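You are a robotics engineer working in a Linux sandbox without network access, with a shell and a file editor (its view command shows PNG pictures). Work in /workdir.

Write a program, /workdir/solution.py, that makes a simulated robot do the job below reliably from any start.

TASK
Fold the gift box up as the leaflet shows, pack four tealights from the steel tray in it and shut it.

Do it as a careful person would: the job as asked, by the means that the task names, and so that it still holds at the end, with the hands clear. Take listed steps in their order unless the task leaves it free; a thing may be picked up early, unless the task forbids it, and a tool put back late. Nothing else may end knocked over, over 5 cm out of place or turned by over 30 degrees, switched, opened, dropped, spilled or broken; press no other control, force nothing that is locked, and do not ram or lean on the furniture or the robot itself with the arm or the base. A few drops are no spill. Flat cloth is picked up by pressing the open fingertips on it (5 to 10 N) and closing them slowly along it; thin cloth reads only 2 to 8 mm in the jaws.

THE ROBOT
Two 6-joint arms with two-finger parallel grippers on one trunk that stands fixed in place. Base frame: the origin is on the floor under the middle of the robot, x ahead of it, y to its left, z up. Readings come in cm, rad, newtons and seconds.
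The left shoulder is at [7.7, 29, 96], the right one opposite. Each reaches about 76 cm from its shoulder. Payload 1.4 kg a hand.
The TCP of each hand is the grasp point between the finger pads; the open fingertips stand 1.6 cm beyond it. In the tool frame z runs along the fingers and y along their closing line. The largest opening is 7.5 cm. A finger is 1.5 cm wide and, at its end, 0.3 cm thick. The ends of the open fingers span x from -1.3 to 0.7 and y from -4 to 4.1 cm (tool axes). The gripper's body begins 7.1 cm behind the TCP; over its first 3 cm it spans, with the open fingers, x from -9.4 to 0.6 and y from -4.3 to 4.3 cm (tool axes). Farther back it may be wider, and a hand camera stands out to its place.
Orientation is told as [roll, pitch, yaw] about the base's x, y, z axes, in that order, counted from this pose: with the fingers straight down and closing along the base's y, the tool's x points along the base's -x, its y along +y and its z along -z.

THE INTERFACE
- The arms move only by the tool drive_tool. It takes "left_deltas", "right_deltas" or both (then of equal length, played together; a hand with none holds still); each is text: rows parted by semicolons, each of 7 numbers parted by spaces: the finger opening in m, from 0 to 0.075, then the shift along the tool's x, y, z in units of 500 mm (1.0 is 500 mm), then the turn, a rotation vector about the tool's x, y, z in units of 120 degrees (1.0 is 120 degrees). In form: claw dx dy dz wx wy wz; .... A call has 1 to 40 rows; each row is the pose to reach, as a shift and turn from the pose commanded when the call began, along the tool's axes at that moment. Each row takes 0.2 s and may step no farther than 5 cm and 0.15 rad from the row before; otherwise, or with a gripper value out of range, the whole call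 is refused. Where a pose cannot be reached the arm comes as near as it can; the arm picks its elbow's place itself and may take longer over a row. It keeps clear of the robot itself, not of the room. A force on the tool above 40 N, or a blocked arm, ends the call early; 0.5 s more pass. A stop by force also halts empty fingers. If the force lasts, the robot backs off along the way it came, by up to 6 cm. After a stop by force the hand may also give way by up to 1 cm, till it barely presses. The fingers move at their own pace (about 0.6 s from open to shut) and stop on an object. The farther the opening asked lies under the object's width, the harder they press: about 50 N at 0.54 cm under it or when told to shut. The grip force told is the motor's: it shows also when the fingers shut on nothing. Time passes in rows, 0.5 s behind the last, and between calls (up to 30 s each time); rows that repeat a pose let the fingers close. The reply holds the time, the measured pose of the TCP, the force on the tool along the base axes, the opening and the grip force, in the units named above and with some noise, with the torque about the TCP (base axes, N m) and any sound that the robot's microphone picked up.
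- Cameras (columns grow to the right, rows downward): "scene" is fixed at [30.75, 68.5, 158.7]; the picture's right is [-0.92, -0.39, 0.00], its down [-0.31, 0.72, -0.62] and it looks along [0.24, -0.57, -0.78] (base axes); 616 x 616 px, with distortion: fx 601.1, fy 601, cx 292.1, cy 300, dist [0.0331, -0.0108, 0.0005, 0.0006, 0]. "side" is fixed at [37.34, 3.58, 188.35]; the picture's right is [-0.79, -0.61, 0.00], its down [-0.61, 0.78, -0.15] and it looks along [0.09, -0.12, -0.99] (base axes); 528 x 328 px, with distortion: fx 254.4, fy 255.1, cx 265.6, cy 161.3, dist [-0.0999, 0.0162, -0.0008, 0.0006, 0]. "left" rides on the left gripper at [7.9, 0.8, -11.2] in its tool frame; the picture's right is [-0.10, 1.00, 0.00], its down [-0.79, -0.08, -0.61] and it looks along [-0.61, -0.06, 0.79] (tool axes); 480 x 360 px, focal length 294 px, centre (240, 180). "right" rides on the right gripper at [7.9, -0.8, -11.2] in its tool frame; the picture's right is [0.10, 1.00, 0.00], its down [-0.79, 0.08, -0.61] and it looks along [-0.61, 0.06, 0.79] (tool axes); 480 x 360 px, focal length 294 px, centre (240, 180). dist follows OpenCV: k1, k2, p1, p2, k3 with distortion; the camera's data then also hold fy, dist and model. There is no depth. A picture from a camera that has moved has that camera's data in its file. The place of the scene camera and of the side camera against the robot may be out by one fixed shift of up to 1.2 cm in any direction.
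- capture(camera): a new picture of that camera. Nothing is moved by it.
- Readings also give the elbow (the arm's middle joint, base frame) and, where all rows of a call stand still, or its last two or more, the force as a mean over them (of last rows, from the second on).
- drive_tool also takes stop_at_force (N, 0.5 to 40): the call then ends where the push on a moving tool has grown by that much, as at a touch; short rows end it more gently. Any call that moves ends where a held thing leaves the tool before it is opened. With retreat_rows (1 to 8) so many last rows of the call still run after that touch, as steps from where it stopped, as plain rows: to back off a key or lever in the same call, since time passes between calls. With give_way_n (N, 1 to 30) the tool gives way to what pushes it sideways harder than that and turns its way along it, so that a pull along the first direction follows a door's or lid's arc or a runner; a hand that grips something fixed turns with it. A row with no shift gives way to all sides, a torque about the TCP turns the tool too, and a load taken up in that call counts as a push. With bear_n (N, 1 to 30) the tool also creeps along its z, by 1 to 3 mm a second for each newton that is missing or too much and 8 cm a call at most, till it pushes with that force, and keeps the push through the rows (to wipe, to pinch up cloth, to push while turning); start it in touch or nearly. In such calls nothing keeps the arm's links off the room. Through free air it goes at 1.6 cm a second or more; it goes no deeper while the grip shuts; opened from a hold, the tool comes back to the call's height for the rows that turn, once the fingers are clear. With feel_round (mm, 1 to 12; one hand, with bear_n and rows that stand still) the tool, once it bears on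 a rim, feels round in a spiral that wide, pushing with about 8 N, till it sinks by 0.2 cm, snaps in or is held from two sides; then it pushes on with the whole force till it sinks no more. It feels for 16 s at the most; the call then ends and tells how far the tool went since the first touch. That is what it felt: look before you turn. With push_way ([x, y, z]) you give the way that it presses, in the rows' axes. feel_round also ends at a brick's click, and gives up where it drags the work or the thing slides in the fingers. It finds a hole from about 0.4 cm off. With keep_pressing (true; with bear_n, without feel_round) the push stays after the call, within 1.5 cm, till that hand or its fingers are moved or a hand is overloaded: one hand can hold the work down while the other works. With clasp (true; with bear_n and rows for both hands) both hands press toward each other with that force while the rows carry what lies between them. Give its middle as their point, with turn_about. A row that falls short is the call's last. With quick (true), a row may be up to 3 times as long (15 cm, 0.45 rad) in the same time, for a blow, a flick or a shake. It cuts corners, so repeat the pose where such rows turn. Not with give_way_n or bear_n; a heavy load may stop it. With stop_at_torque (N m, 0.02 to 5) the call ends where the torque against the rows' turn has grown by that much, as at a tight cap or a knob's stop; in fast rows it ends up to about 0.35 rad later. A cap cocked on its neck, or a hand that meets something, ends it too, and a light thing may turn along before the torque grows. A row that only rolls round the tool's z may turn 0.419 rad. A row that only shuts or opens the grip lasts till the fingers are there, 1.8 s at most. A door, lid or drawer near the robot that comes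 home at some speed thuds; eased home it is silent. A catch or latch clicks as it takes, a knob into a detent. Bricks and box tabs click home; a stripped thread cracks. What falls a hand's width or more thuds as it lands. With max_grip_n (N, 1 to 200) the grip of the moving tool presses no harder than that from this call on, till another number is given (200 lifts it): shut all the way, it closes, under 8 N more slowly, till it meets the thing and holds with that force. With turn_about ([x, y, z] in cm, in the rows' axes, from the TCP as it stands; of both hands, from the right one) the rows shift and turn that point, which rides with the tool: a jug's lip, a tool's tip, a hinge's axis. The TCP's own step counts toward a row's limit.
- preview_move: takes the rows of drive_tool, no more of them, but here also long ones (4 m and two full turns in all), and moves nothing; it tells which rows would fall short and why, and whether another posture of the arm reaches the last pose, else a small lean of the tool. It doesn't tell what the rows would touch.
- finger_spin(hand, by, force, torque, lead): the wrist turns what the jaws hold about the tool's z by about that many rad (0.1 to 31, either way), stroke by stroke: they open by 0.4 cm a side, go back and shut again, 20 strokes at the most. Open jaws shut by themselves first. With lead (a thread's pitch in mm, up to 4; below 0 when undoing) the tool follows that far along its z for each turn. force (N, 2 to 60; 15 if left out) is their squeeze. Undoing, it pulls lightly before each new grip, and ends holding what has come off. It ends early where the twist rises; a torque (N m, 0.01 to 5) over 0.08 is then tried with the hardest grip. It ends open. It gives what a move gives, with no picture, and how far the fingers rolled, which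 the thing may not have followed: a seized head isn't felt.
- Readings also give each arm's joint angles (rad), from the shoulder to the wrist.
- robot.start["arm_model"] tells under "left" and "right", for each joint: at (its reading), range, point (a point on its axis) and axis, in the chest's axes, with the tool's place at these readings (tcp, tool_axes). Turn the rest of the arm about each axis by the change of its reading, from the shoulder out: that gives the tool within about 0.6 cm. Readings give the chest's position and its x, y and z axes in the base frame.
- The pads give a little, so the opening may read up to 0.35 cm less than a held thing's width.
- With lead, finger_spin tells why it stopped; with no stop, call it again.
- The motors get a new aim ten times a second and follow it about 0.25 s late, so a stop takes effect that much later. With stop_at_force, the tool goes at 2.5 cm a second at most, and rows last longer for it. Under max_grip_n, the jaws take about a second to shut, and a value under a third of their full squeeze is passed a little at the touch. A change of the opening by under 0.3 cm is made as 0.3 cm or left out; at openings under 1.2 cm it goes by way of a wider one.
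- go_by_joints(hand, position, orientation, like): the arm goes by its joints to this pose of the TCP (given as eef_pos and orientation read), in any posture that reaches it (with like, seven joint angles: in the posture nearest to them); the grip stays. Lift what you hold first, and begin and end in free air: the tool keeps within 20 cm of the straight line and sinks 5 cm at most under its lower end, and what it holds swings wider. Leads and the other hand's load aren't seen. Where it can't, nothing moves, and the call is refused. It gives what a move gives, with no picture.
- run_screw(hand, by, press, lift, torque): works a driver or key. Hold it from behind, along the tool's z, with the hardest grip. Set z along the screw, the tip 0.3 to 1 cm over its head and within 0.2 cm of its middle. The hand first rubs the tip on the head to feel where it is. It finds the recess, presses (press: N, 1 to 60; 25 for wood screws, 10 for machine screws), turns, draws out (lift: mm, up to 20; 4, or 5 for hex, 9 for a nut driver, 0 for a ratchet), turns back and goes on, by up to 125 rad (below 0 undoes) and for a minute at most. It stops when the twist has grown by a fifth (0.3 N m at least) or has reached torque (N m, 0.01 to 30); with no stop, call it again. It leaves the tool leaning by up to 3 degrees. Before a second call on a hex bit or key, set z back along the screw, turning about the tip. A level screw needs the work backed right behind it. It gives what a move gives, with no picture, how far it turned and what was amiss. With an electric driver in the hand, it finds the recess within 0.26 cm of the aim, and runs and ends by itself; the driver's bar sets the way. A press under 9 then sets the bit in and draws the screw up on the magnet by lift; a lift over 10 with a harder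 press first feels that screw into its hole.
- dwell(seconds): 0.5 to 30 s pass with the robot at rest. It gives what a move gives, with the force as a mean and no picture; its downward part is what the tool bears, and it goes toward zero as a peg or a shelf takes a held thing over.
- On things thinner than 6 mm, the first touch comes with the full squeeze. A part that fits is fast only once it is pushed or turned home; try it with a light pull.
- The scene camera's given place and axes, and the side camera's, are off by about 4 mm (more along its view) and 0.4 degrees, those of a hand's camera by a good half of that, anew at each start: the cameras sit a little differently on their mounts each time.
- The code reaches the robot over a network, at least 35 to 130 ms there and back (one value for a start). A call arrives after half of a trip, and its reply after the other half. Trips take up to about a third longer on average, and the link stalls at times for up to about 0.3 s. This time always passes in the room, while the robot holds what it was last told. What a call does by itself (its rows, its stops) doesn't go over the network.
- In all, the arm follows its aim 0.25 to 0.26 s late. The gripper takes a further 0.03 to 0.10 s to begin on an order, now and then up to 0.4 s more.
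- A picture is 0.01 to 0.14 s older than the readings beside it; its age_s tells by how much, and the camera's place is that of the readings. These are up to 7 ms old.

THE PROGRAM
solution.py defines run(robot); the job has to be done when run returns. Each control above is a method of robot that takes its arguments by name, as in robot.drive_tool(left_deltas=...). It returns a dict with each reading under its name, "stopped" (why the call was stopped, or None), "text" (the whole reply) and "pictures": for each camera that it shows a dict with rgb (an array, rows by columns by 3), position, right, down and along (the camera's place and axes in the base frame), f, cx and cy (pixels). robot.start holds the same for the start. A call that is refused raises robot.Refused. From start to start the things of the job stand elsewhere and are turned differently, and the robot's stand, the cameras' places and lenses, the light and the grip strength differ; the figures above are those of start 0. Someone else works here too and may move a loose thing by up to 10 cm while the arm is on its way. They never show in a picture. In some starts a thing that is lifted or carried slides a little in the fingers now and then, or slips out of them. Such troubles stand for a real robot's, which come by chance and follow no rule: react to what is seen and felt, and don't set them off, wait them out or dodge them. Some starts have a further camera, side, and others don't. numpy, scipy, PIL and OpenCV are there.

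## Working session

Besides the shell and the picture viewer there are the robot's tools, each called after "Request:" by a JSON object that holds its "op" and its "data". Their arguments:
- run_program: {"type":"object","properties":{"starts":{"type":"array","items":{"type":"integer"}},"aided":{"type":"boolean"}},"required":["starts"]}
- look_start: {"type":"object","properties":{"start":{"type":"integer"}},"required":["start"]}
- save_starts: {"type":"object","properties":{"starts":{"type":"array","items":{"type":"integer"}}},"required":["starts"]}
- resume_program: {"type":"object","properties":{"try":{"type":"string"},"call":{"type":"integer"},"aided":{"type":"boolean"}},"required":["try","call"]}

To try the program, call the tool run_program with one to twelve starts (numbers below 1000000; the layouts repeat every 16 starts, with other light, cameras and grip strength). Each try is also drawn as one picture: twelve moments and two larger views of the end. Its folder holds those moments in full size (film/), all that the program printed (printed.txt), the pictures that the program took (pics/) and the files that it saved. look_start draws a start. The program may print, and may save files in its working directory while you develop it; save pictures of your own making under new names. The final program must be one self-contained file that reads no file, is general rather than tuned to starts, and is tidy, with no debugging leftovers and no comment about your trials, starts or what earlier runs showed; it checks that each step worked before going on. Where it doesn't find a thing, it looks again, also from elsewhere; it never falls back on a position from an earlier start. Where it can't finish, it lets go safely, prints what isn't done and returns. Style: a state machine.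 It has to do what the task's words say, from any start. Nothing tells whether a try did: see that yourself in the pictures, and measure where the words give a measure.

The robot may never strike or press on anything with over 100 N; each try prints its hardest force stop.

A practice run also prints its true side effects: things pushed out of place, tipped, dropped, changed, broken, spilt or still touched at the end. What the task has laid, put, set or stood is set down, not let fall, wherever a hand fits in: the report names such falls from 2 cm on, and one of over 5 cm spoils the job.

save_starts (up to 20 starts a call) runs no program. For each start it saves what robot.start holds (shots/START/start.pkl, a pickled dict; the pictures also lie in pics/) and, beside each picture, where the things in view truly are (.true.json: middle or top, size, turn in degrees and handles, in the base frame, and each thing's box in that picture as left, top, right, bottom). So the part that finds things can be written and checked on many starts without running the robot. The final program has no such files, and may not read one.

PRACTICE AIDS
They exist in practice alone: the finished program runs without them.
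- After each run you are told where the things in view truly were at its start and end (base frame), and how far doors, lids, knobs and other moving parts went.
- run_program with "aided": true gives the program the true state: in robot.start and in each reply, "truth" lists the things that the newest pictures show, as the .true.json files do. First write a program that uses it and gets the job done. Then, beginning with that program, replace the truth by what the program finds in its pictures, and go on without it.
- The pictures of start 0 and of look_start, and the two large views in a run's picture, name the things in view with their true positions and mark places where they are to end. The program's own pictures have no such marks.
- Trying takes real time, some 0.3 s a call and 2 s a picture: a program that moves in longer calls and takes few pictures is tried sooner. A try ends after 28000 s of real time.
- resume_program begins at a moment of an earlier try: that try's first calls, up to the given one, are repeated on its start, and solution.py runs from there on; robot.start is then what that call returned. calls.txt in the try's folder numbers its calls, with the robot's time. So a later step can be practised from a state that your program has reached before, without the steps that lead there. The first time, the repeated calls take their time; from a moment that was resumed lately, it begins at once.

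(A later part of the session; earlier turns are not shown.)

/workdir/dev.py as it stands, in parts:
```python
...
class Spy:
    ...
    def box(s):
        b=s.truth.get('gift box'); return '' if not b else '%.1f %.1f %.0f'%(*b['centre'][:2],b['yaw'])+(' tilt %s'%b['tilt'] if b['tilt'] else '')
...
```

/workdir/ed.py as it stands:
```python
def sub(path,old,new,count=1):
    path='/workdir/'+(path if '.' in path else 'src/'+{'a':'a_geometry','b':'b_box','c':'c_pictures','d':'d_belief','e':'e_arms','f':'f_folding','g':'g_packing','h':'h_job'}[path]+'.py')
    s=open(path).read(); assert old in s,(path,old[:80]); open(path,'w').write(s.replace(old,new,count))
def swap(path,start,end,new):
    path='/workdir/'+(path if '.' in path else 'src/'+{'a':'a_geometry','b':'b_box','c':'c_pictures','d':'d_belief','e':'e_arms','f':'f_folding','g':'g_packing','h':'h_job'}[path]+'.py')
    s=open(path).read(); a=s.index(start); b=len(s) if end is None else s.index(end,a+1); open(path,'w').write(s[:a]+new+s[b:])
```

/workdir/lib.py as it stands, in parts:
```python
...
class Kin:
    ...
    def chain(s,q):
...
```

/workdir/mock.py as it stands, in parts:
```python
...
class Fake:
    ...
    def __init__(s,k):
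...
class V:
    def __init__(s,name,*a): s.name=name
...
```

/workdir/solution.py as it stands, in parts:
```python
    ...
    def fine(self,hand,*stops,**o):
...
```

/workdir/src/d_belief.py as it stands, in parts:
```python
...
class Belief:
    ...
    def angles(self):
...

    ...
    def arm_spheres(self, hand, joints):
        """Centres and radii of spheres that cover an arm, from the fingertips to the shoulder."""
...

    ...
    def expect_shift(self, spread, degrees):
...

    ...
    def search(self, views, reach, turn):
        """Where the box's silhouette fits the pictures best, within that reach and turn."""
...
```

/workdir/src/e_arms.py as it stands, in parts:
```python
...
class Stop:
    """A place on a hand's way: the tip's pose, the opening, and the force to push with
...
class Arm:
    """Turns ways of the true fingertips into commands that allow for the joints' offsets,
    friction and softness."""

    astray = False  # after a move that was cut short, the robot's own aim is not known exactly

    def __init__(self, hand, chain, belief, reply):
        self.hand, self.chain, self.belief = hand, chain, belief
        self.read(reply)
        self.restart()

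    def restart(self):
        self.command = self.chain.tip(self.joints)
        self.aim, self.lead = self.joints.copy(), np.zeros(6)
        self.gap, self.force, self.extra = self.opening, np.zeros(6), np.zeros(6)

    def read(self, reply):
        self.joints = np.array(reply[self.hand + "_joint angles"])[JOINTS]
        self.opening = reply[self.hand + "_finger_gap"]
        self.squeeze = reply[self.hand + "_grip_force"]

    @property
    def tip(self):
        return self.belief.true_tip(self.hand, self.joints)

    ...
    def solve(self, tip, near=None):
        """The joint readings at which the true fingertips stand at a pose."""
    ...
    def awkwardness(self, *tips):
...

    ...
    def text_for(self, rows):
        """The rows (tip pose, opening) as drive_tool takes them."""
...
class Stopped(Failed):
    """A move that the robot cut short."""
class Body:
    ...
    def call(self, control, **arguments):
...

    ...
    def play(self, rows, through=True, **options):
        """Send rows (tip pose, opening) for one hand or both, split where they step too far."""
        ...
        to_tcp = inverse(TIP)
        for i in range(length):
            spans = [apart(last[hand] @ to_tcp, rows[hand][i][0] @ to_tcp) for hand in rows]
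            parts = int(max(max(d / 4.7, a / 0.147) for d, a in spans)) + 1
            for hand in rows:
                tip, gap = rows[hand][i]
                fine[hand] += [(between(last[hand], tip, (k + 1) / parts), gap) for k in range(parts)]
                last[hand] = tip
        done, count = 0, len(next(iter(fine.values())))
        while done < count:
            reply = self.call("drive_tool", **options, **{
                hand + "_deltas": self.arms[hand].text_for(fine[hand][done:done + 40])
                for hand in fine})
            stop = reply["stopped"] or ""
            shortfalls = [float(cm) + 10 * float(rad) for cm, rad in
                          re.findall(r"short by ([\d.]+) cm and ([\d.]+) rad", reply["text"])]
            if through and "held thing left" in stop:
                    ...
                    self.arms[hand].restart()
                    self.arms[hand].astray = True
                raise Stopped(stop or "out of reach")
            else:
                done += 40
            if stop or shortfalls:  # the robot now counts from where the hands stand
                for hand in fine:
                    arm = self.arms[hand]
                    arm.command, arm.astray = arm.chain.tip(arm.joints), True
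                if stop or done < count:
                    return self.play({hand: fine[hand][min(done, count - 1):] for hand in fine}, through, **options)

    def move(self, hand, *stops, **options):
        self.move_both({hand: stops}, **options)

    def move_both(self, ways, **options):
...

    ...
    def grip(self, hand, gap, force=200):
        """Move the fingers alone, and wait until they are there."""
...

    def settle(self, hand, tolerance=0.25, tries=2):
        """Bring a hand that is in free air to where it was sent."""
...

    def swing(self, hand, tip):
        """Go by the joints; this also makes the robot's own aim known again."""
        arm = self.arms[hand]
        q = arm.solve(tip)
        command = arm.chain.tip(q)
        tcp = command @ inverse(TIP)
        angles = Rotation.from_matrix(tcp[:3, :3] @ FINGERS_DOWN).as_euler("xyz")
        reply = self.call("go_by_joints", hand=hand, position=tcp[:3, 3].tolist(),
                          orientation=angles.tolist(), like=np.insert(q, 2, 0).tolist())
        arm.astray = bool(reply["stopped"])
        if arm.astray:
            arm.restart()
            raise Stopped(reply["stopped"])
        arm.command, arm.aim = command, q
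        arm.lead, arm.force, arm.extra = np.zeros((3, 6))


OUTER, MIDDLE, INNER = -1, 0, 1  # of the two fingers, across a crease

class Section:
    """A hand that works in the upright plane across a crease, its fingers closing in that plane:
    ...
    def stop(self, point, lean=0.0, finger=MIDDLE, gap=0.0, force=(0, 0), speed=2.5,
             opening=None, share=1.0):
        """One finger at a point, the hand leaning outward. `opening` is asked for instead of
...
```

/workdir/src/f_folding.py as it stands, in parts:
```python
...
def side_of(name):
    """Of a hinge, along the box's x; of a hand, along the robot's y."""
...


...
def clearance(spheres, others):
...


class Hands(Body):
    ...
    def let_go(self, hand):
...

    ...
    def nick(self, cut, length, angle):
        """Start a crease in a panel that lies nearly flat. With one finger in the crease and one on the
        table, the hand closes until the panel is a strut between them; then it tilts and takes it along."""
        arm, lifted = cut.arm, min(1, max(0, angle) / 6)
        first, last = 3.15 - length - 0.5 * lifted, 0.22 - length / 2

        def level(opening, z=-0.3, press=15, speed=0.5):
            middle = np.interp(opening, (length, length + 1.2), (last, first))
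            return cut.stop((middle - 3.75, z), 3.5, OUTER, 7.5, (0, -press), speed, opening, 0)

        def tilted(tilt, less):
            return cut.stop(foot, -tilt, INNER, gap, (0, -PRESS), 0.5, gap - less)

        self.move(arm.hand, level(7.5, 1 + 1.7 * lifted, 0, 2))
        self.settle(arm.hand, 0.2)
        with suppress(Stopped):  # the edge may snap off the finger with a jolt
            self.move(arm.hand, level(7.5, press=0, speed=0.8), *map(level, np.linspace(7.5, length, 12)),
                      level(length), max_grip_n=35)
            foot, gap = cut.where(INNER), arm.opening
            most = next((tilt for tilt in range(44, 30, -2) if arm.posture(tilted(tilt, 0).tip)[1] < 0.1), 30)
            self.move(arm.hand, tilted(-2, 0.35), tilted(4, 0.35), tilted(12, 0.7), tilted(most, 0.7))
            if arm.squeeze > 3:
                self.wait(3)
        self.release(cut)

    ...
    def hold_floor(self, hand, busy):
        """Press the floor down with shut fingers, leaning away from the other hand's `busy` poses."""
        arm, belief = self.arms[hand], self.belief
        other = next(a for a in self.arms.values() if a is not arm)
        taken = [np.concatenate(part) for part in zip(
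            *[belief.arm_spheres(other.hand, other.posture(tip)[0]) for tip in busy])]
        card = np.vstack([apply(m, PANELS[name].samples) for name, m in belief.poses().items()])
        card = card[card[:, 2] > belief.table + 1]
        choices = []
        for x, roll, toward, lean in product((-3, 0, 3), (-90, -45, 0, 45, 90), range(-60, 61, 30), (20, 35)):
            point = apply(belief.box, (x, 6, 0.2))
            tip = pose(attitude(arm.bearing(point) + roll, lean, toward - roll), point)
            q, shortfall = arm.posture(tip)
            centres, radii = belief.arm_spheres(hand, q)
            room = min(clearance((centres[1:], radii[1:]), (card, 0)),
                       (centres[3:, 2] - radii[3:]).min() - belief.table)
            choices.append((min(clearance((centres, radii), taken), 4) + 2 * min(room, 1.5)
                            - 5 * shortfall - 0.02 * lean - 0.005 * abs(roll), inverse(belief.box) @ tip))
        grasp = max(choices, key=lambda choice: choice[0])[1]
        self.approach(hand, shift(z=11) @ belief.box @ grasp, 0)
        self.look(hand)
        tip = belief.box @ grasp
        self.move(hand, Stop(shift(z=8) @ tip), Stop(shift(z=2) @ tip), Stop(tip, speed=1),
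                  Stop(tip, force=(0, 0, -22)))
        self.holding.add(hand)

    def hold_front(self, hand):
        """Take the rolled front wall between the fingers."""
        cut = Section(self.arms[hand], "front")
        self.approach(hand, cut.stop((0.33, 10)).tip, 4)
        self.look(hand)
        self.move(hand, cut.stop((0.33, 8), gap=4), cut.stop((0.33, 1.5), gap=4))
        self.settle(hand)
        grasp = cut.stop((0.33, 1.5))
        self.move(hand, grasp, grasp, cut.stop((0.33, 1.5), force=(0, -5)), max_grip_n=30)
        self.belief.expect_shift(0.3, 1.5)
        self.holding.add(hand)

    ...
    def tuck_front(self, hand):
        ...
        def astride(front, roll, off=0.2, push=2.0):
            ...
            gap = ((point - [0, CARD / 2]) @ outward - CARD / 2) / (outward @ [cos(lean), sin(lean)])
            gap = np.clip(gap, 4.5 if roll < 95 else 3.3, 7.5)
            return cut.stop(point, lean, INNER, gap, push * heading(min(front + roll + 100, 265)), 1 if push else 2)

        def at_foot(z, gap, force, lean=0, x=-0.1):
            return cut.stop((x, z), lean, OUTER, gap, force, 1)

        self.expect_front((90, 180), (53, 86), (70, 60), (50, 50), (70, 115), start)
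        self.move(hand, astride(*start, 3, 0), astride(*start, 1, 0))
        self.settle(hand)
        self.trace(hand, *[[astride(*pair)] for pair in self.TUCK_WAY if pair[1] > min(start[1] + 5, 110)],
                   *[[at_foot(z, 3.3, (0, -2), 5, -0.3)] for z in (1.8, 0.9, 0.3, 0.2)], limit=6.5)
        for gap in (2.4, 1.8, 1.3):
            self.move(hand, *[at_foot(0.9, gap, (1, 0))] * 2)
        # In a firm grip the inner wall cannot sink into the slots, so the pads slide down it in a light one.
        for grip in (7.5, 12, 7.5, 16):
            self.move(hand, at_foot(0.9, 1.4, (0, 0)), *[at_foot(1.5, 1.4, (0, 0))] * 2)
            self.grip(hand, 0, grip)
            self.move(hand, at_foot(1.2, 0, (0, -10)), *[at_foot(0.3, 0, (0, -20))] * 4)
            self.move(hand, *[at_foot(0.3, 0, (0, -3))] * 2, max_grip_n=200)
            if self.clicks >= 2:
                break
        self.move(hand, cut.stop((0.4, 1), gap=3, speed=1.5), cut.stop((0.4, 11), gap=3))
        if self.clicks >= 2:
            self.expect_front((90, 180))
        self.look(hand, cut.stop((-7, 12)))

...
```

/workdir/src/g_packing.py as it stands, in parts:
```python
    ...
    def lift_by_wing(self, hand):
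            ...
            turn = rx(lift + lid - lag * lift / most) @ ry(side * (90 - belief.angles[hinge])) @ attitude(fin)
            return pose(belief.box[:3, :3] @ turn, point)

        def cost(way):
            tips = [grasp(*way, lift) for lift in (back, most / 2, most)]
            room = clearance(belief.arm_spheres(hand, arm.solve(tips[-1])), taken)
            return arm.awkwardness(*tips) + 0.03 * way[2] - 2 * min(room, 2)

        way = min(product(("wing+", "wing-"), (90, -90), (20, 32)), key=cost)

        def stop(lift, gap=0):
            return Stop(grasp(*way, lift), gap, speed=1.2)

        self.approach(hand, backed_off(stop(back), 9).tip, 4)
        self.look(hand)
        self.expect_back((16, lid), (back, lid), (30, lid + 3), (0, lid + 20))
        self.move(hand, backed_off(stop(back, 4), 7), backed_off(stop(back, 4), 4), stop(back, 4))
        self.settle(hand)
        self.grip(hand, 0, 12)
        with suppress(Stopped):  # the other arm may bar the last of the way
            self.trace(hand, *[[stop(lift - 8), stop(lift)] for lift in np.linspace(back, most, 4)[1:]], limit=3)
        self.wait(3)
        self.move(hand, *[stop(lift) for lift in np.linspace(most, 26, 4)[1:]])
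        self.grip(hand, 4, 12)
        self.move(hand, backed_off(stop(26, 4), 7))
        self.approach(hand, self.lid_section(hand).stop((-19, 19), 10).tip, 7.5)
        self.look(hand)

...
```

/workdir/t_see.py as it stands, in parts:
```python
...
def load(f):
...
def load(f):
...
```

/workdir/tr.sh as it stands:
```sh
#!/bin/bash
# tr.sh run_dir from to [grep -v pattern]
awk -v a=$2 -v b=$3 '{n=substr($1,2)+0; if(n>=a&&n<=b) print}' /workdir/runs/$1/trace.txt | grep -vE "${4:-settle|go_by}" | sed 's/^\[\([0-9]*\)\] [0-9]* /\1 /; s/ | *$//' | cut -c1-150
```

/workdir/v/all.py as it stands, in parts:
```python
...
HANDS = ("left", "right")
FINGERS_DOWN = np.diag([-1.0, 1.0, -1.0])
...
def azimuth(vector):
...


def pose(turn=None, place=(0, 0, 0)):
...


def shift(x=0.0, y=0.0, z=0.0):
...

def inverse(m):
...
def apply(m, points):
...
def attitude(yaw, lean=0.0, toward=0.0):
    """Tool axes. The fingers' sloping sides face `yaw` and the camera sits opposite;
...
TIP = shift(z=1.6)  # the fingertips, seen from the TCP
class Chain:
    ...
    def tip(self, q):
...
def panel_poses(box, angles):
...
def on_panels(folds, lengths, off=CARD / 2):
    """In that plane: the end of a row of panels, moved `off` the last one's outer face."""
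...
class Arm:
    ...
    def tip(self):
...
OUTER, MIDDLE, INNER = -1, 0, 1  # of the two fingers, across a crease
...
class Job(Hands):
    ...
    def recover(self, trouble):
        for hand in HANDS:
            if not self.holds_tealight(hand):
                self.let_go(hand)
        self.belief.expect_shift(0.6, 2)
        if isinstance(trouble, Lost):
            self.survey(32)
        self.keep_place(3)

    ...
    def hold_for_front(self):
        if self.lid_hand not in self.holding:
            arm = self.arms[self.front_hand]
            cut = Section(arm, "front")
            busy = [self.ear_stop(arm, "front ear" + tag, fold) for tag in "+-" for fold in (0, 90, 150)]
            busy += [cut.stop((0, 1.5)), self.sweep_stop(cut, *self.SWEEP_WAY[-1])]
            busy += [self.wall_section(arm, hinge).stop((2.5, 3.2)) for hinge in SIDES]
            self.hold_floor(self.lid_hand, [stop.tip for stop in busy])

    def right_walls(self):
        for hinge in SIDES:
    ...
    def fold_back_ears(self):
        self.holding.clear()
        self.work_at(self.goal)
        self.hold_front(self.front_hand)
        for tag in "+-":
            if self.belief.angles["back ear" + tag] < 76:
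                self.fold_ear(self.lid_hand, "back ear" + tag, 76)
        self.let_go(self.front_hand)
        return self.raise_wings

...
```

```bash
cd /workdir; cat > t_lift.py <<'E'
from t_see import *
np.set_printoptions(precision=1,suppress=True,linewidth=200)
for f in sys.argv[1:]:
    d,b,v=load(f); print(f,d['where'],b.box[:2,3],round(azimuth(b.box[:,0])))
    hand=d['name']; oh=[h for h in HANDS if h!=hand][0]
    mk=lambda h: Arm(h,b.chains[h],b,{h+'_joint angles':np.insert(d['joints'][h],2,0),h+'_finger_gap':0,h+'_grip_force':0})
    arm,other=mk(hand),mk(oh); lid=b.angles['lid']; back=b.angles['back']; most=58
    def grasp(hinge,fin,lag,lift):
        side=side_of(hinge); wing=panel_poses(b.box,{**b.angles,'back':lift,'lid':lid})[hinge]
        point=apply(wing,(side*(PANELS['wing+'].pivot[0]+1.9),18.5,CARD/2))
        return pose(b.box[:3,:3]@rx(lift+lid-lag*lift/most)@ry(side*(90-b.angles[hinge]))@attitude(fin),point)
    print(' holder',apply(inverse(b.box),other.tip[:3,3]),'cam',apply(inverse(b.box)@other.tip,CAMERA),'wrist',apply(inverse(b.box)@other.tip,WRIST))
    for way in product(('wing+','wing-'),(90,-90),(20,32,44)):
        aw=arm.awkwardness(*[grasp(*way,l) for l in(back,29,58)])
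        if aw>12: continue
        print(' ',way,'awk %.1f'%aw,*[np.array([clearance(b.arm_spheres(hand,arm.solve(grasp(*way,l))),b.arm_spheres(oh,other.solve(b.box@shift(al)@inverse(b.box)@other.tip))) for l in(20,36,48,58)]) for al in(0,-5,5)])
E
for s in 21 13 0 20 25 26; do f=$(grep -m1 "lift_by_wing" runs/107_start$s/log.txt | sed 's/\[\([0-9]*\)\].*/\1/'); python t_lift.py runs/107_start$s/looks/$f.pkl; done
```

```text
runs/107_start21/looks/675.pkl raise_lid/lift_by_wing/look [37.  7.] 179
 holder [ 0.1 -8.3  1.5] cam [ 7.9 -8.3 14.3] wrist [-4.4 -8.3 19.8]
  ('wing+', 90, 32) awk 11.6 [12.6 10.4  8.5  6.8] [13.1 11.1  9.4  8. ] [10.7  9.3  7.8  6.4]
  ('wing+', 90, 44) awk 10.0 [13.2 11.7 10.3  8.9] [13.7 12.2 10.9  9.6] [11.4  9.8  8.3  6.9]
  ('wing+', -90, 20) awk 3.0 [7.1 3.  0.3 0.4] [8.3 4.1 1.9 2.1] [ 4.3  0.5 -1.9 -2.2]
  ('wing+', -90, 32) awk 1.2 [7.9 4.9 2.  0. ] [9.7 6.7 3.8 1.8] [ 5.3  1.9 -0.6 -2.3]
  ('wing+', -90, 44) awk 0.9 [8.9 6.3 4.2 2.4] [11.2  8.9  6.7  4.5] [ 6.5  3.8  1.5 -0.5]
  ('wing-', 90, 20) awk 7.8 [7.8 5.3 3.7 2.5] [8.4 6.3 4.9 3.8] [7.3 4.3 2.1 0.6]
  ('wing-', 90, 32) awk 6.7 [8.2 5.7 3.8 2.4] [9.1 7.6 6.4 5. ] [7.8 4.9 2.6 0.7]
  ('wing-', 90, 44) awk 5.7 [8.7 6.5 4.7 3.2] [10.   8.7  7.2  5.9] [8.3 5.9 3.9 2.1]
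  ('wing-', -90, 20) awk 5.4 [ 3.5 -1.2 -3.1 -5. ] [ 4.7  0.5 -2.1 -2.3] [ 4.2 -0.2 -1.  -3.8]
  ('wing-', -90, 32) awk 4.5 [ 4.9  1.1 -2.1 -3.4] [ 5.9  2.2 -0.7 -2.5] [ 5.5  2.  -0.8 -1.3]
  ('wing-', -90, 44) awk 1.5 [ 6.3  3.6  1.2 -1. ] [ 7.2  4.3  1.8 -0.4] [6.9 4.4 2.4 0.6]
runs/107_start13/looks/694.pkl raise_lid/lift_by_wing/look [37.8 -5.4] 0
 holder [ 0.2 -8.3  1.5] cam [-7.8 -8.3 14.3] wrist [ 4.4 -8.3 19.9]
  ('wing+', 90, 20) awk 6.3 [7.9 5.2 3.5 2.5] [7.6 4.5 2.2 0.6] [8.5 6.4 4.9 3.7]
  ('wing+', 90, 32) awk 5.2 [8.4 5.7 3.8 2.3] [8.1 5.2 2.9 0.9] [9.3 7.7 6.4 4.9]
  ('wing+', 90, 44) awk 4.2 [9.  6.7 4.8 3.3] [8.8 6.3 4.3 2.5] [10.3  8.7  7.2  5.8]
  ('wing+', -90, 20) awk 5.4 [ 4.7 -0.1 -2.7 -4.7] [ 5.4  0.9 -0.9 -3.6] [ 5.7  1.3 -1.6 -2.1]
  ('wing+', -90, 32) awk 4.3 [ 6.1  2.3 -0.8 -2.8] [ 6.7  3.2  0.4 -0.9] [ 7.   3.2  0.2 -2. ]
  ('wing+', -90, 44) awk 1.6 [7.6 4.9 2.5 0.3] [8.1 5.7 3.7 1.8] [8.3 5.5 3.  0.7]
  ('wing-', 90, 20) awk 10.7 [12.1  9.5  7.3  5.5] [10.1  8.5  7.4  5. ] [12.6 10.4  8.6  7.3]
  ('wing-', 90, 32) awk 9.0 [12.7 10.6  8.8  7.2] [10.8  9.6  8.1  6.8] [13.2 11.3  9.8  8.4]
  ('wing-', 90, 44) awk 7.4 [13.3 11.9 10.6  9.3] [11.5 10.1  8.6  7.3] [13.9 12.5 11.2 10. ]
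  ('wing-', -90, 20) awk 2.4 [7.9 4.3 0.5 0. ] [ 5.3  1.3 -1.7 -2.2] [9.5 5.3 2.2 1.7]
  ('wing-', -90, 32) awk 1.0 [8.9 5.7 3.1 0.4] [ 6.5  2.9  0.2 -1.9] [11.   8.   5.   2.1]
  ('wing-', -90, 44) awk 1.0 [9.9 7.2 5.1 3.3] [7.7 5.  2.6 0.6] [12.5  9.7  7.4  5.4]
runs/107_start0/looks/748.pkl raise_lid/lift_by_wing/look [41.5  8.4] 178
 holder [ 0.1 -8.4  1.5] cam [ 7.9 -8.4 14.3] wrist [-4.4 -8.4 19.8]
  ('wing+', 90, 20) awk 10.8 [11.5  8.8  6.4  5.3] [12.   9.6  7.5  7.2] [9.5 7.7 6.2 5.1]
  ('wing+', 90, 32) awk 9.1 [12.1 10.   8.1  6.3] [12.6 10.6  8.9  7.4] [10.2  8.8  7.4  5.9]
  ('wing+', 90, 44) awk 7.6 [12.7 11.3  9.9  8.5] [13.3 11.7 10.4  9.1] [10.9  9.9  8.2  6.8]
  ('wing+', -90, 20) awk 3.8 [7.4 2.8 1.7 0.7] [8.7 4.  2.9 1.7] [ 4.9  1.   0.1 -0.8]
  ('wing+', -90, 32) awk 2.2 [8.2 4.9 2.3 1.3] [10.1  6.2  3.5  2.4] [ 6.1  2.4  0.3 -0.6]
  ('wing+', -90, 44) awk 0.9 [9.2 6.5 4.3 2.1] [11.2  8.2  5.5  3.4] [7.3 4.4 2.  0. ]
  ('wing-', 90, 20) awk 9.2 [8.  5.3 3.7 1.9] [8.1 5.9 4.5 3.2] [7.8 4.7 2.5 0.6]
  ('wing-', 90, 32) awk 6.5 [8.5 5.8 3.8 2.4] [8.9 7.3 5.9 4.5] [8.3 5.4 3.1 1.1]
  ('wing-', 90, 44) awk 5.5 [9.  6.7 4.8 3.2] [9.8 8.6 7.  5.5] [8.9 6.4 4.4 2.5]
  ('wing-', -90, 20) awk 11.1 [ 4.4  0.8 -0.8 -1.1] [5.2 2.6 2.  1.4] [ 5.2  0.8 -2.1 -3.7]
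  ('wing-', -90, 32) awk 7.9 [ 5.8  2.3  0.2 -1.1] [6.4 3.1 2.1 1.4] [ 6.5  3.1  0.3 -1.9]
  ('wing-', -90, 44) awk 7.9 [7.2 4.4 2.7 1.1] [7.7 4.7 3.3 2.2] [7.9 5.4 3.7 1.9]
runs/107_start20/looks/629.pkl raise_lid/lift_by_wing/look [38.1  7.2] -178
 holder [ 0.  -8.3  1.4] cam [ 7.9 -8.3 14.1] wrist [-4.3 -8.3 19.7]
  ('wing+', 90, 20) awk 9.7 [11.1  8.4  6.2  5.1] [11.6  9.3  7.5  7.2] [9.2 7.5 6.3 4.8]
  ('wing+', 90, 32) awk 7.9 [11.8  9.6  7.7  6. ] [12.2 10.2  8.6  7.3] [9.8 8.6 7.2 5.8]
  ('wing+', 90, 44) awk 6.3 [12.3 10.9  9.5  8.1] [12.9 11.3 10.   8.9] [10.5  9.3  7.7  6.4]
  ('wing+', -90, 20) awk 3.9 [7.1 3.6 2.5 1.7] [8.6 4.8 3.9 3.4] [ 4.4  0.9  0.1 -0.4]
  ('wing+', -90, 32) awk 2.4 [8.  4.8 3.1 2.1] [10.   7.   4.9  3.9] [ 5.6  2.   0.2 -0.5]
  ('wing+', -90, 44) awk 1.2 [9.  6.3 4.1 2.8] [11.5  8.8  6.4  4.8] [6.8 4.  1.6 0. ]
  ('wing-', 90, 20) awk 6.0 [7.4 4.8 3.2 1.8] [7.6 5.5 3.9 3.3] [7.  4.  1.9 0.7]
  ('wing-', 90, 32) awk 4.8 [7.8 5.1 3.2 1.8] [8.6 6.8 5.6 4.3] [7.5 4.5 2.2 0.3]
  ('wing-', 90, 44) awk 3.9 [8.4 5.9 4.1 2.5] [9.6 8.2 6.6 5.3] [8.1 5.5 3.4 1.6]
  ('wing-', -90, 20) awk 4.7 [ 3.9 -0.9 -2.2 -3. ] [5.1 0.8 0.7 0.7] [ 4.4 -0.1 -2.9 -5.1]
  ('wing-', -90, 32) awk 3.5 [ 5.2  1.4 -1.3 -2.5] [ 6.3  2.5  0.2 -0.1] [ 5.7  2.1 -0.5 -2.4]
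  ('wing-', -90, 44) awk 2.6 [ 6.6  3.9  1.4 -0.5] [7.5 4.6 2.1 0.4] [7.1 4.6 2.6 0.8]
runs/107_start25/looks/591.pkl raise_lid/lift_by_wing/look [41.5  8.3] 180
 holder [-0.  -8.2  1.5] cam [ 7.9 -8.3 14.2] wrist [-4.4 -8.2 19.8]
  ('wing+', 90, 20) awk 10.7 [11.5  8.7  6.6  5.1] [12.1  9.7  8.   7.2] [9.5 7.9 6.7 4.5]
  ('wing+', 90, 32) awk 9.1 [12.2  9.9  8.   6.4] [12.7 10.7  9.1  7.7] [10.2  8.9  7.6  6.2]
  ('wing+', 90, 44) awk 7.6 [12.8 11.2  9.8  8.5] [13.3 11.8 10.5  9.3] [10.9  9.9  8.3  7. ]
  ('wing+', -90, 20) awk 3.5 [7.4 2.9 1.6 0.6] [8.6 4.3 2.9 1.8] [ 4.8  0.9 -0.3 -1.1]
  ('wing+', -90, 32) awk 1.8 [8.2 5.1 1.9 1.1] [10.1  6.6  3.2  2.5] [ 5.9  2.3 -0.2 -0.9]
  ('wing+', -90, 44) awk 0.7 [9.2 6.5 4.3 2.2] [11.4  8.4  5.9  3.7] [ 7.1  4.3  1.9 -0.2]
  ('wing-', 90, 20) awk 8.8 [7.8 5.1 3.5 1.7] [7.9 5.8 4.2 3. ] [7.4 4.3 2.2 0.3]
  ('wing-', 90, 32) awk 6.5 [8.2 5.5 3.6 2.1] [8.8 7.1 5.8 4.4] [7.9 5.  2.7 0.7]
  ('wing-', 90, 44) awk 5.5 [8.7 6.4 4.5 3. ] [9.7 8.5 6.9 5.4] [8.5 6.  3.9 2.1]
  ('wing-', -90, 20) awk 8.3 [ 4.1  0.  -1.2 -1.7] [5.1 2.2 1.7 1.1] [ 4.7 -0.2 -3.2 -4.4]
  ('wing-', -90, 32) awk 8.4 [ 5.5  1.6 -0.6 -1.6] [6.3 2.6 1.7 1.1] [ 6.1  2.5 -0.7 -3.1]
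  ('wing-', -90, 44) awk 3.7 [6.9 4.1 1.8 0.3] [7.5 4.6 2.3 1.2] [7.4 5.  3.  1.4]
runs/107_start26/looks/595.pkl raise_lid/lift_by_wing/look [37.8  9.1] -180
 holder [ 0.2 -8.3  1.4] cam [ 8.1 -8.4 14.2] wrist [-4.2 -8.3 19.7]
  ('wing+', 90, 44) awk 10.7 [13.6 12.  10.6  9.3] [14.1 12.6 11.3 10.1] [11.8 10.5  8.9  7.5]
  ('wing+', -90, 20) awk 3.1 [7.4 3.  0.9 0.4] [8.5 4.3 2.5 2. ] [ 4.7  0.9 -1.  -1.7]
  ('wing+', -90, 32) awk 1.3 [8.2 5.2 1.9 0.6] [10.   6.8  3.4  2.1] [ 5.8  2.3 -0.2 -1.5]
  ('wing+', -90, 44) awk 0.7 [9.2 6.5 4.4 2.3] [11.4  8.7  6.3  4.1] [ 7.   4.2  1.8 -0.2]
  ('wing-', 90, 20) awk 9.1 [8.1 5.5 3.8 2.7] [8.6 6.6 5.1 4. ] [7.7 4.6 2.4 0.8]
  ('wing-', 90, 32) awk 8.0 [8.5 5.9 4.  2.5] [9.4 7.8 6.4 4.9] [8.2 5.3 3.1 1.1]
  ('wing-', 90, 44) awk 7.0 [9.  6.8 5.  3.4] [10.3  8.8  7.2  5.9] [8.8 6.4 4.4 2.6]
  ('wing-', -90, 20) awk 4.9 [ 3.9 -0.4 -2.6 -3.4] [ 4.7  0.6 -0.4 -0.3] [ 4.8  1.  -2.  -5. ]
  ('wing-', -90, 32) awk 3.7 [ 5.3  1.5 -1.  -2.8] [ 6.   2.1 -0.1 -0.7] [ 6.1  2.6  0.3 -2.1]
  ('wing-', -90, 44) awk 3.1 [ 6.7  4.   1.6 -0.4] [ 7.2  4.3  1.8 -0. ] [7.5 5.1 3.1 1.2]
```

```bash
cd /workdir; cat > e2.py <<'E'
from ed import *
sub('e','arm.command, arm.astray = arm.chain.tip(arm.joints), True','arm.command, arm.aim, arm.astray = arm.chain.tip(arm.joints), arm.joints, True')
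sub('g','0.03 * way[2] - 2 * min(room, 2)','0.03 * way[2] - 2 * min(room, 4)')
sub('g','(90, -90), (20, 32))','(90, -90), (20, 32, 44))')
sub('g','np.linspace(most, 26, 4)[1:]','np.linspace(most, 26, 3)[1:]')
sub('f','''    def hold_front(self, hand):
        """Take the rolled front wall between the fingers."""
        cut = Section(self.arms[hand], "front")''','''    def hold_front(self, hand, outward=0.0):
        """Take the rolled front wall between the fingers, by so much farther out than its middle."""
        cut = Section(self.arms[hand], "front", outward * self.belief.box[0, 0])''')
sub('h','''            self.hold_front(self.front_hand)
            self.lift_by_wing''','''            self.hold_front(self.front_hand, 4)
            self.lift_by_wing''')
sub('h','''                self.let_go(hand)
        self.belief.expect_shift(0.6, 2)
''','''                with suppress(Stopped):
                    self.let_go(hand)
        if clearance(*[self.belief.arm_spheres(hand, arm.joints) for hand, arm in self.arms.items()]) < 5:
            self.move_both({hand: [Stop(shift(y=4 * side_of(hand), z=1) @ arm.aimed_tip)]
                            for hand, arm in self.arms.items()})
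        self.belief.expect_shift(0.6, 2)
''')
sub('f','''        self.move(hand, astride(*start, 3, 0), astride(*start, 1, 0))
        self.settle(hand)
''','''        if start[1] > 95:  # it has sprung back, and the inner wall has to clear the ears before it goes down
            self.move(hand, cut.stop((-7, 8), 40, OUTER, 7.5), *[
                cut.stop(on_panels([fold], [3], off), 40, OUTER, 7.5, speed=1.5)
                for fold, off in ((start[0], 2), (start[0], 0), (max(start[0], 72), 0), (90, 0))])
        else:
            self.move(hand, astride(*start, 3, 0), astride(*start, 1, 0))
        self.settle(hand)
''')
E
python e2.py; sed -n 66,82p runs/107_start28/log.txt | cut -c1-200; ./tr.sh 107_start28 340 364 | cut -c1-200; cat full.py
```

```text
== roll_front_wall (call 324, t 543, real 640)
[335] right_wall le 227/256 x2 box -0.1 0.1 -0 z0.2 | rim=23~6(39)* in=23~5(2)*
[340] tuck_front le 95/121 x2 box -0.1 0.1 -0 z0.2 | rim=24~6(39)* in=25~5(2)*
   [354] roll_front_wall/tuck_front !! ['stopped in row 2 (left hand): the held thing left the tool']
   [359] roll_front_wall/tuck_front !! ['stopped in row 7 (left hand): the force on the tool passed its limit at 40 N (the readings are from after the stop)']
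TROUBLE Stopped stopped in row 7 (left hand): the force on the tool passed its limit at 40 N (the readings are from after the stop); the commanded pose is now the measured one in roll_front_wall/tuck_
== roll_front_wall (call 363, t 593, real 701)
[367] hold_floor ri 149/129 x6 box 0.1 0.3 -0 z0.2 | rim=58~6(52?) in=58~6(64)
[378] right_wall le 223/201 x1 box -0.0 0.2 -0 z0.2 |
[383] tuck_front le 97/90 x1 box -0.2 -0.0 -0 z0.2 |
[415] tuck_front le 175/173 x2 box -0.0 0.1 0 z0.2 | fr=49~2(51)
== roll_front_wall (call 415, t 663, real 785)
[426] right_wall le 223/200 x1 box -0.0 0.1 -0 z0.2 |
[431] tuck_front le 92/91 x1 box -0.1 -0.2 -0 z0.2 |
   [449] roll_front_wall/tuck_front !! ['stopped in row 8 (left hand): the force on the tool passed its limit at 40 N (the readings are from after the stop)']
TROUBLE Stopped stopped in row 8 (left hand): the force on the tool passed its limit at 40 N (the readings are from after the stop); the commanded pose is now the measured one in roll_front_wall/tuck_
== roll_front_wall (call 453, t 719, real 860)
341 roll_front_wall/tuck_front l 0.1,-13.1,7.3 err 0.1,-0.0,0.6 g4.4 N0 F4
344 roll_front_wall/tuck_front l 0.5,-8.6,5.8 err 0.5,-0.1,-0.6 g4.4 N0 F5 | fr=81 fe-=89 rim=46
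345 roll_front_wall/tuck_front l 0.4,-7.7,5.4 err 0.4,0.0,-0.1 g4.7 N0 F4 | fr=88 in=3 rim=52
346 roll_front_wall/tuck_front l 0.3,-7.2,4.6 err 0.3,0.0,0.2 g4.7 N0 F2 | fr=90 in=7 fe-=90 fe+=96 rim=68
347 roll_front_wall/tuck_front l 0.2,-7.0,4.0 err 0.2,0.1,0.4 g4.3 N0 F7 | in=9 fe+=97 s+=88 rim=83
348 roll_front_wall/tuck_front l 0.2,-6.9,3.3 err 0.2,0.3,0.6 g3.7 N0 F8 | in=12 fe+=95 s+=91 rim=96
349 roll_front_wall/tuck_front l 0.0,-7.0,2.6 err 0.0,0.3,0.7 g3.3 N1 F8 | in=30 fe+=93 rim=98
350 roll_front_wall/tuck_front l -0.4,-7.0,1.5 err -0.4,0.3,0.5 g3.3 N2 F7 | in=43
351 roll_front_wall/tuck_front l -0.6,-7.1,0.1 err -0.6,0.2,-0.3 g3.3 N1 F4 | in=52 fe+=92
352 roll_front_wall/tuck_front l -0.7,-7.1,-0.1 err -0.7,0.2,-0.5 g3.3 N2 F6
353 roll_front_wall/tuck_front l -0.5,-7.3,0.6 err -0.5,0.2,-0.3 g2.5 N9 F6 | bk=2 fr=89 in=62 fe+=90 rim=96 | 41.9 6.2 180 tilt 2
354 roll_front_wall/tuck_front l -0.8,-8.0,0.6 err -0.8,-0.2,-0.3 g1.8 N0 F1 | bk=0 fr=90 in=109 s+=89 rim=70 | 41.9 6.1 179
355 roll_front_wall/tuck_front l -0.7,-7.9,0.6 err -0.7,-0.1,-0.3 g1.8 N0 F5
356 roll_front_wall/tuck_front l -0.5,-8.0,0.5 err -0.5,0.1,-0.4 g1.2 N0 F4
357 roll_front_wall/tuck_front l 0.0,-8.2,0.8 err 0.0,-0.1,-0.7 g1.2 N0 F4 |  | 41.9 6.2 180
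358 tuck_front/grip l 0.1,-8.1,0.8 err 0.1,-0.1,-0.7 g1.0 N6 F1
359 roll_front_wall/tuck_front l -0.0,-8.2,0.1 err -0.0,0.5,-0.2 g1.0 N6 F3 |  | 41.8 6.3 180
360 recover/let_go l 0.0,-8.5,0.1 err 0.1,-0.3,0.0 g3.0 N0 F2 |  | 41.9 6.2 180
361 let_go/rise l -0.5,-8.2,12.8 err -0.4,0.0,-0.5 g3.0 N0 F2
362 recover/let_go r 0.4,2.3,8.6 err -2.7,-3.7,8.2 g2.0 N0 F2 | fr=52 in=64 fe-=87 fe+=88 s+=86 rim=52 | 41.9 6.1 180
363 let_go/rise r 0.1,6.0,22.7 err -3.0,0.0,9.4 g2.0 N0 F3
import sys; sys.path.insert(0,'/workdir')
import dev
def run(robot):
    job=dev.begin(robot); dev.drive(job,job.find_things,troubles=4,repeats=4)
```

```bash
cd /workdir; for s in 0 13 15 20 21 25 26 30; do echo "== $s"; grep -E "tuck_front|sweep_front|lift_front|fold_ear" runs/107_start$s/log.txt | grep '!!' | cut -c1-130 | head -4; n=$(grep -m1 "== fold_back_ears" runs/107_start$s/log.txt | sed 's/.*call \([0-9]*\),.*/\1/'); ./tr.sh 107_start$s $n $((n+8)) | grep rise | cut -c1-110; done; ./tr.sh 107_start28 448 454 | cut -c1-120
```

```text
== 0
   [345] roll_front_wall/tuck_front !! ['stopped in row 2 (left hand): the held thing left the tool']
   [347] roll_front_wall/tuck_front !! ['stopped in row 2 (left hand): the held thing left the tool']
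   [351] roll_front_wall/tuck_front !! ['heard: click, click']
357 park/rise r 0.1,4.8,20.5 err -2.9,-0.8,9.5 g0.0 N34 F3
== 13
   [397] roll_front_wall/tuck_front !! ['stopped in row 2 (right hand): the held thing left the tool']
   [403] roll_front_wall/tuck_front !! ['stopped in row 2 (right hand): the held thing left the tool']
   [408] roll_front_wall/tuck_front !! ['heard: click, click']
414 park/rise l 2.9,5.3,20.4 err 3.0,-0.7,9.4 g0.0 N42 F2
== 15
   [315] roll_front_wall/tuck_front !! ['stopped in row 2 (left hand): the held thing left the tool']
   [324] roll_front_wall/tuck_front !! ['heard: click, click']
330 park/rise r -0.1,4.6,20.3 err -3.1,-1.1,9.3 g0.0 N37 F2
== 20
   [319] roll_front_wall/tuck_front !! ['stopped in row 2 (left hand): the held thing left the tool']
   [322] roll_front_wall/tuck_front !! ['heard: click, click']
330 park/rise r 0.7,5.3,20.1 err -2.7,-0.9,9.1 g0.0 N41 F2
== 21
   [369] roll_front_wall/tuck_front !! ['stopped in row 2 (left hand): the held thing left the tool']
   [371] roll_front_wall/tuck_front !! ['stopped in row 2 (left hand): the held thing left the tool']
   [374] tuck_front/grip !! ['heard: click, click']
381 park/rise r -0.1,5.2,20.7 err -3.1,-1.1,9.7 g0.0 N35 F2
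== 25
   [278] roll_front_wall/tuck_front !! ['stopped in row 2 (left hand): the held thing left the tool']
   [291] roll_front_wall/tuck_front !! ['heard: click, click']
297 park/rise r -0.1,5.0,20.4 err -3.2,-0.9,9.4 g0.0 N40 F3
== 26
   [268] roll_front_wall/tuck_front !! ['stopped in row 2 (left hand): the held thing left the tool']
   [270] roll_front_wall/tuck_front !! ['stopped in row 2 (left hand): the held thing left the tool']
   [274] roll_front_wall/tuck_front !! ['heard: click, click']
280 park/rise r -0.3,4.8,20.5 err -3.2,-1.1,9.5 g0.0 N39 F3
== 30
   [256] fold_front_ears/fold_ear !! ['stopped in row 2 (left hand): the arm was blocked (hand on something outside)']
   [415] roll_front_wall/tuck_front !! ['stopped in row 2 (left hand): the held thing left the tool']
   [417] roll_front_wall/tuck_front !! ['stopped in row 2 (left hand): the held thing left the tool']
   [421] roll_front_wall/tuck_front !! ['heard: click, click']
427 park/rise r 0.3,5.4,21.0 err -3.0,-0.8,10.0 g0.0 N42 F3
448 tuck_front/grip l -0.1,-8.3,2.3 err -0.1,-0.3,0.8 g0.9 N8 F2 | in=119 rim=61
449 roll_front_wall/tuck_front l 0.1,-8.6,0.0 err 0.1,0.2,-0.3 g0.9 N9 F2 | in=112 rim=68
450 recover/let_go l 0.1,-8.6,0.1 err 0.0,-0.0,0.1 g2.9 N0 F1 | fr=89 in=104 rim=63
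451 let_go/rise l -0.3,-8.3,10.7 err -0.4,0.2,-0.3 g2.9 N0 F2 | fr=52 in=69 fe-=88 fe+=89 s+=85 rim=32 | 42.0 6.6 180
452 recover/let_go r -0.2,1.7,8.6 err -3.2,-3.8,8.2 g2.0 N0 F3 |  | 42.0 6.5 180
453 let_go/rise r 0.2,4.7,20.1 err -2.8,-0.8,9.1 g2.0 N0 F3
```

```bash
cd /workdir; cat > e3.py <<'E'
from ed import *
swap('e','        done, count = 0, len(next(iter(fine','    def move(self, hand','''        count = len(next(iter(fine.values())))
        for done in range(0, count, 40):
            reply = self.call("drive_tool", **options, **{
                hand + "_deltas": self.arms[hand].text_for(fine[hand][done:done + 40]) for hand in fine})
            stop = reply["stopped"] or ""
            shortfalls = [float(cm) + 10 * float(rad) for cm, rad in
                          re.findall(r"short by ([\\d.]+) cm and ([\\d.]+) rad", reply["text"])]
            if not stop and not shortfalls:
                continue
            if through and "held thing left" in stop:
                rest = min(done + int(re.search(r"row (\\d+)", stop)[1]), count - 1)
            else:
                rest = count if stop or max(shortfalls) > 3 else done + 40
            for hand in HANDS if stop else fine:
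                self.arms[hand].recount(going_on=hand in fine and rest < count)
            if rest < count:
                return self.play({hand: fine[hand][rest:] for hand in fine}, through, **options)
            if stop or max(shortfalls) > 3:
                raise Stopped(stop or "out of reach")

''')
swap('e','    astray = False  # after','    def read(self','''    def __init__(self, hand, chain, belief, reply):
        self.hand, self.chain, self.belief = hand, chain, belief
        self.read(reply)
        self.gap = self.opening
        self.start_from(self.joints)

    def start_from(self, q):
        self.command, self.aim, self.astray = self.chain.tip(q), q, False
        self.lead, self.force, self.extra = np.zeros((3, 6))

    def recount(self, going_on=False):
        """After a move that was cut short, the robot counts from about where the hand stands."""
        if not going_on:
            self.start_from(self.joints)
            self.gap = self.gap if self.squeeze > 3 else self.opening
        self.command, self.astray = self.chain.tip(self.joints), True

''')
swap('e','        command = arm.chain.tip(q)\n        tcp =','OUTER, MIDDLE','''        tcp = arm.chain.tip(q) @ inverse(TIP)
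        angles = Rotation.from_matrix(tcp[:3, :3] @ FINGERS_DOWN).as_euler("xyz")
        reply = self.call("go_by_joints", hand=hand, position=tcp[:3, 3].tolist(),
                          orientation=angles.tolist(), like=np.insert(q, 2, 0).tolist())
        if reply["stopped"]:
            for arm in self.arms.values():
                arm.recount()
            raise Stopped(reply["stopped"])
        arm.start_from(q)


''')
sub('f','''Stop(shift(z=2) @ tip), Stop(tip, speed=1),
                  Stop(tip, force=(0, 0, -22)))
        self.holding.add(hand)
''','''Stop(shift(z=2) @ tip), Stop(tip, speed=1))
        self.holding.add(hand)

    def bear_down(self, hand):
        """Press where the hand stands, unless it does; any stop takes the press away."""
        if not self.arms[hand].force.any():
            self.move(hand, Stop(self.arms[hand].aimed_tip, force=(0, 0, -22)))
''')
sub('f','"""Press the floor down with shut fingers, leaning','"""Stand shut fingers on the floor, leaning')
sub('h','''[stop.tip for stop in busy])
''','''[stop.tip for stop in busy])
        self.bear_down(self.lid_hand)
''')
sub('f','''            self.grip(hand, 0, grip)
            self.move(hand, at_foot(1.2, 0, (0, -10)), *[at_foot(0.3, 0, (0, -20))] * 4)
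''','''            self.settle(hand, 0.6, 1)
            self.grip(hand, 0, grip)
            with suppress(Stopped):  # the fingers may slip down to the table with a jolt
                self.move(hand, at_foot(1.2, 0, (0, -10)), *[at_foot(0.3, 0, (0, -20))] * 4)
''')
E
python e3.py; grep -n "restart" src/*.py dev.py mock.py; sed -n '/== raise_front_wall/,$p' runs/107_start7/log.txt | cut -c1-150 | head -36; sed -n '/== fold_front_ears/,/== raise_front_wall/p' runs/107_start13/log.txt | cut -c1-170
```

```text
dev.py:129:        arm.read(robot.start); arm.restart(); arm.chain=job.belief.chains[h] if hasattr(job.belief,'chains') else arm.chain
== raise_front_wall (call 208, t 348, real 411)
[213] lift_front le 91/82 x1 box -0.2 -0.1 -0 z0.5 |
[221] lift_front le 242/224 x3 box -0.5 0.1 -0 z0.5 |
== raise_front_wall (call 221, t 368, real 435)
[225] lift_front le 101/91 x1 box -0.5 -0.1 -0 z0.5 |
[232] lift_front le 231/220 x3 box -0.6 0.1 -0 z0.5 |
== raise_front_wall (call 232, t 386, real 459)
[236] lift_front le 99/91 x1 box -0.5 -0.0 -0 z0.4 |
[245] lift_front le 235/221 x3 box -0.6 0.2 -1 z0.4 | s+=87~4(87)
== raise_front_wall (call 245, t 406, real 486)
[249] lift_front le 96/90 x1 box -0.5 0.0 -0 z0.4 |
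[257] lift_front le 230/220 x3 box -0.6 0.1 -1 z0.4 |
== raise_front_wall (call 257, t 425, real 510)
[261] lift_front le 99/90 x1 box -0.5 -0.0 -0 z0.4 |
[269] lift_front le 232/218 x3 box -0.6 0.1 -1 z0.4 |
== raise_front_wall (call 269, t 444, real 537)
[273] lift_front le 96/92 x1 box -0.5 0.0 -0 z0.4 |
[282] lift_front le 236/221 x3 box -0.5 0.2 -1 z0.4 |
== raise_front_wall (call 282, t 464, real 563)
[286] lift_front le 97/90 x1 box -0.4 0.0 -0 z0.4 |
[294] lift_front le 239/222 x3 box -0.5 0.2 -1 z0.4 |
== raise_front_wall (call 294, t 483, real 587)
[298] lift_front le 97/90 x1 box -0.4 0.0 -1 z0.4 |
[307] lift_front le 240/221 x3 box -0.6 0.0 -1 z0.4 | fr=13~2(15)
== raise_front_wall (call 307, t 502, real 612)
[311] sweep_front le 96/90 x1 box -0.6 -0.1 -1 z0.4 |
[331] sweep_front le 188/224 x12 box -0.6 0.1 -1 z0.3 | fr=13~8(50)* rim=0~8(45)*
ENOUGH in raise_front_wall
END raise_front_wall call 331 t 532 real 651 bk=0 fr=50 in=2 be-=-39 fe-=89 w-=0 s-=92 lid=-0 fl=0 be+=-24 fe+=90 w+=0 s+=88 rim=45 | 40.3 6.4 -176
== fold_front_ears (call 164, t 276, real 320)
[169] hold_floor le 200/175 x1 box -0.4 -0.0 1 z0.4 |
[174] fold_ear ri 100/85 x7 box -0.4 0.1 1 z0.4 |
[188] fold_ear ri 259/215 x1 box -0.5 0.0 1 z0.4 | s+=82~2(81) fe+=66~1(65)
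[199] fold_ear ri 264/221 x7 box -0.5 0.0 1 z0.4 | rim=-4~5(0)
[211] fold_ear ri 271/225 x7 box -0.4 0.0 1 z0.3 |
TROUBLE Failed the front ear+ does not stay in in fold_front_ears/fold_ear
== fold_front_ears (call 214, t 376, real 448)
[218] hold_floor le 167/137 x1 box -0.3 -0.0 1 z0.3 | in=4~5(-0?)
[223] fold_ear ri 118/95 x1 box -0.4 0.1 1 z0.3 |
[235] fold_ear ri 280/221 x1 box -0.5 -0.0 1 z0.3 |
[248] fold_ear ri 289/229 x7 box -0.5 -0.0 1 z0.3 |
[260] fold_ear ri 280/228 x7 box -0.4 0.0 0 z0.3 | fe+=70~1(70)
TROUBLE Failed the front ear+ does not stay in in fold_front_ears/fold_ear
== fold_front_ears (call 263, t 472, real 583)
[267] hold_floor le 170/137 x1 box -0.2 -0.1 0 z0.3 |
[272] fold_ear ri 112/98 x1 box -0.3 0.1 1 z0.3 |
[283] fold_ear ri 281/223 x7 box -0.5 0.1 0 z0.3 | rim=-9~5(-0)
[286] fold_ear ri 112/95 x1 box -0.2 0.0 -0 z0.3 |
[301] fold_ear ri 262/235 x7 box -0.4 0.1 0 z0.3 | s-=85~1(85) fe-=87~1(88)
[312] right_wall ri 260/269 x1 box -0.2 0.0 0 z0.3 | s+=90~1(92)
[323] right_wall ri 266/213 x1 box -0.3 0.1 1 z0.3 |
== raise_front_wall (call 323, t 568, real 708)
```

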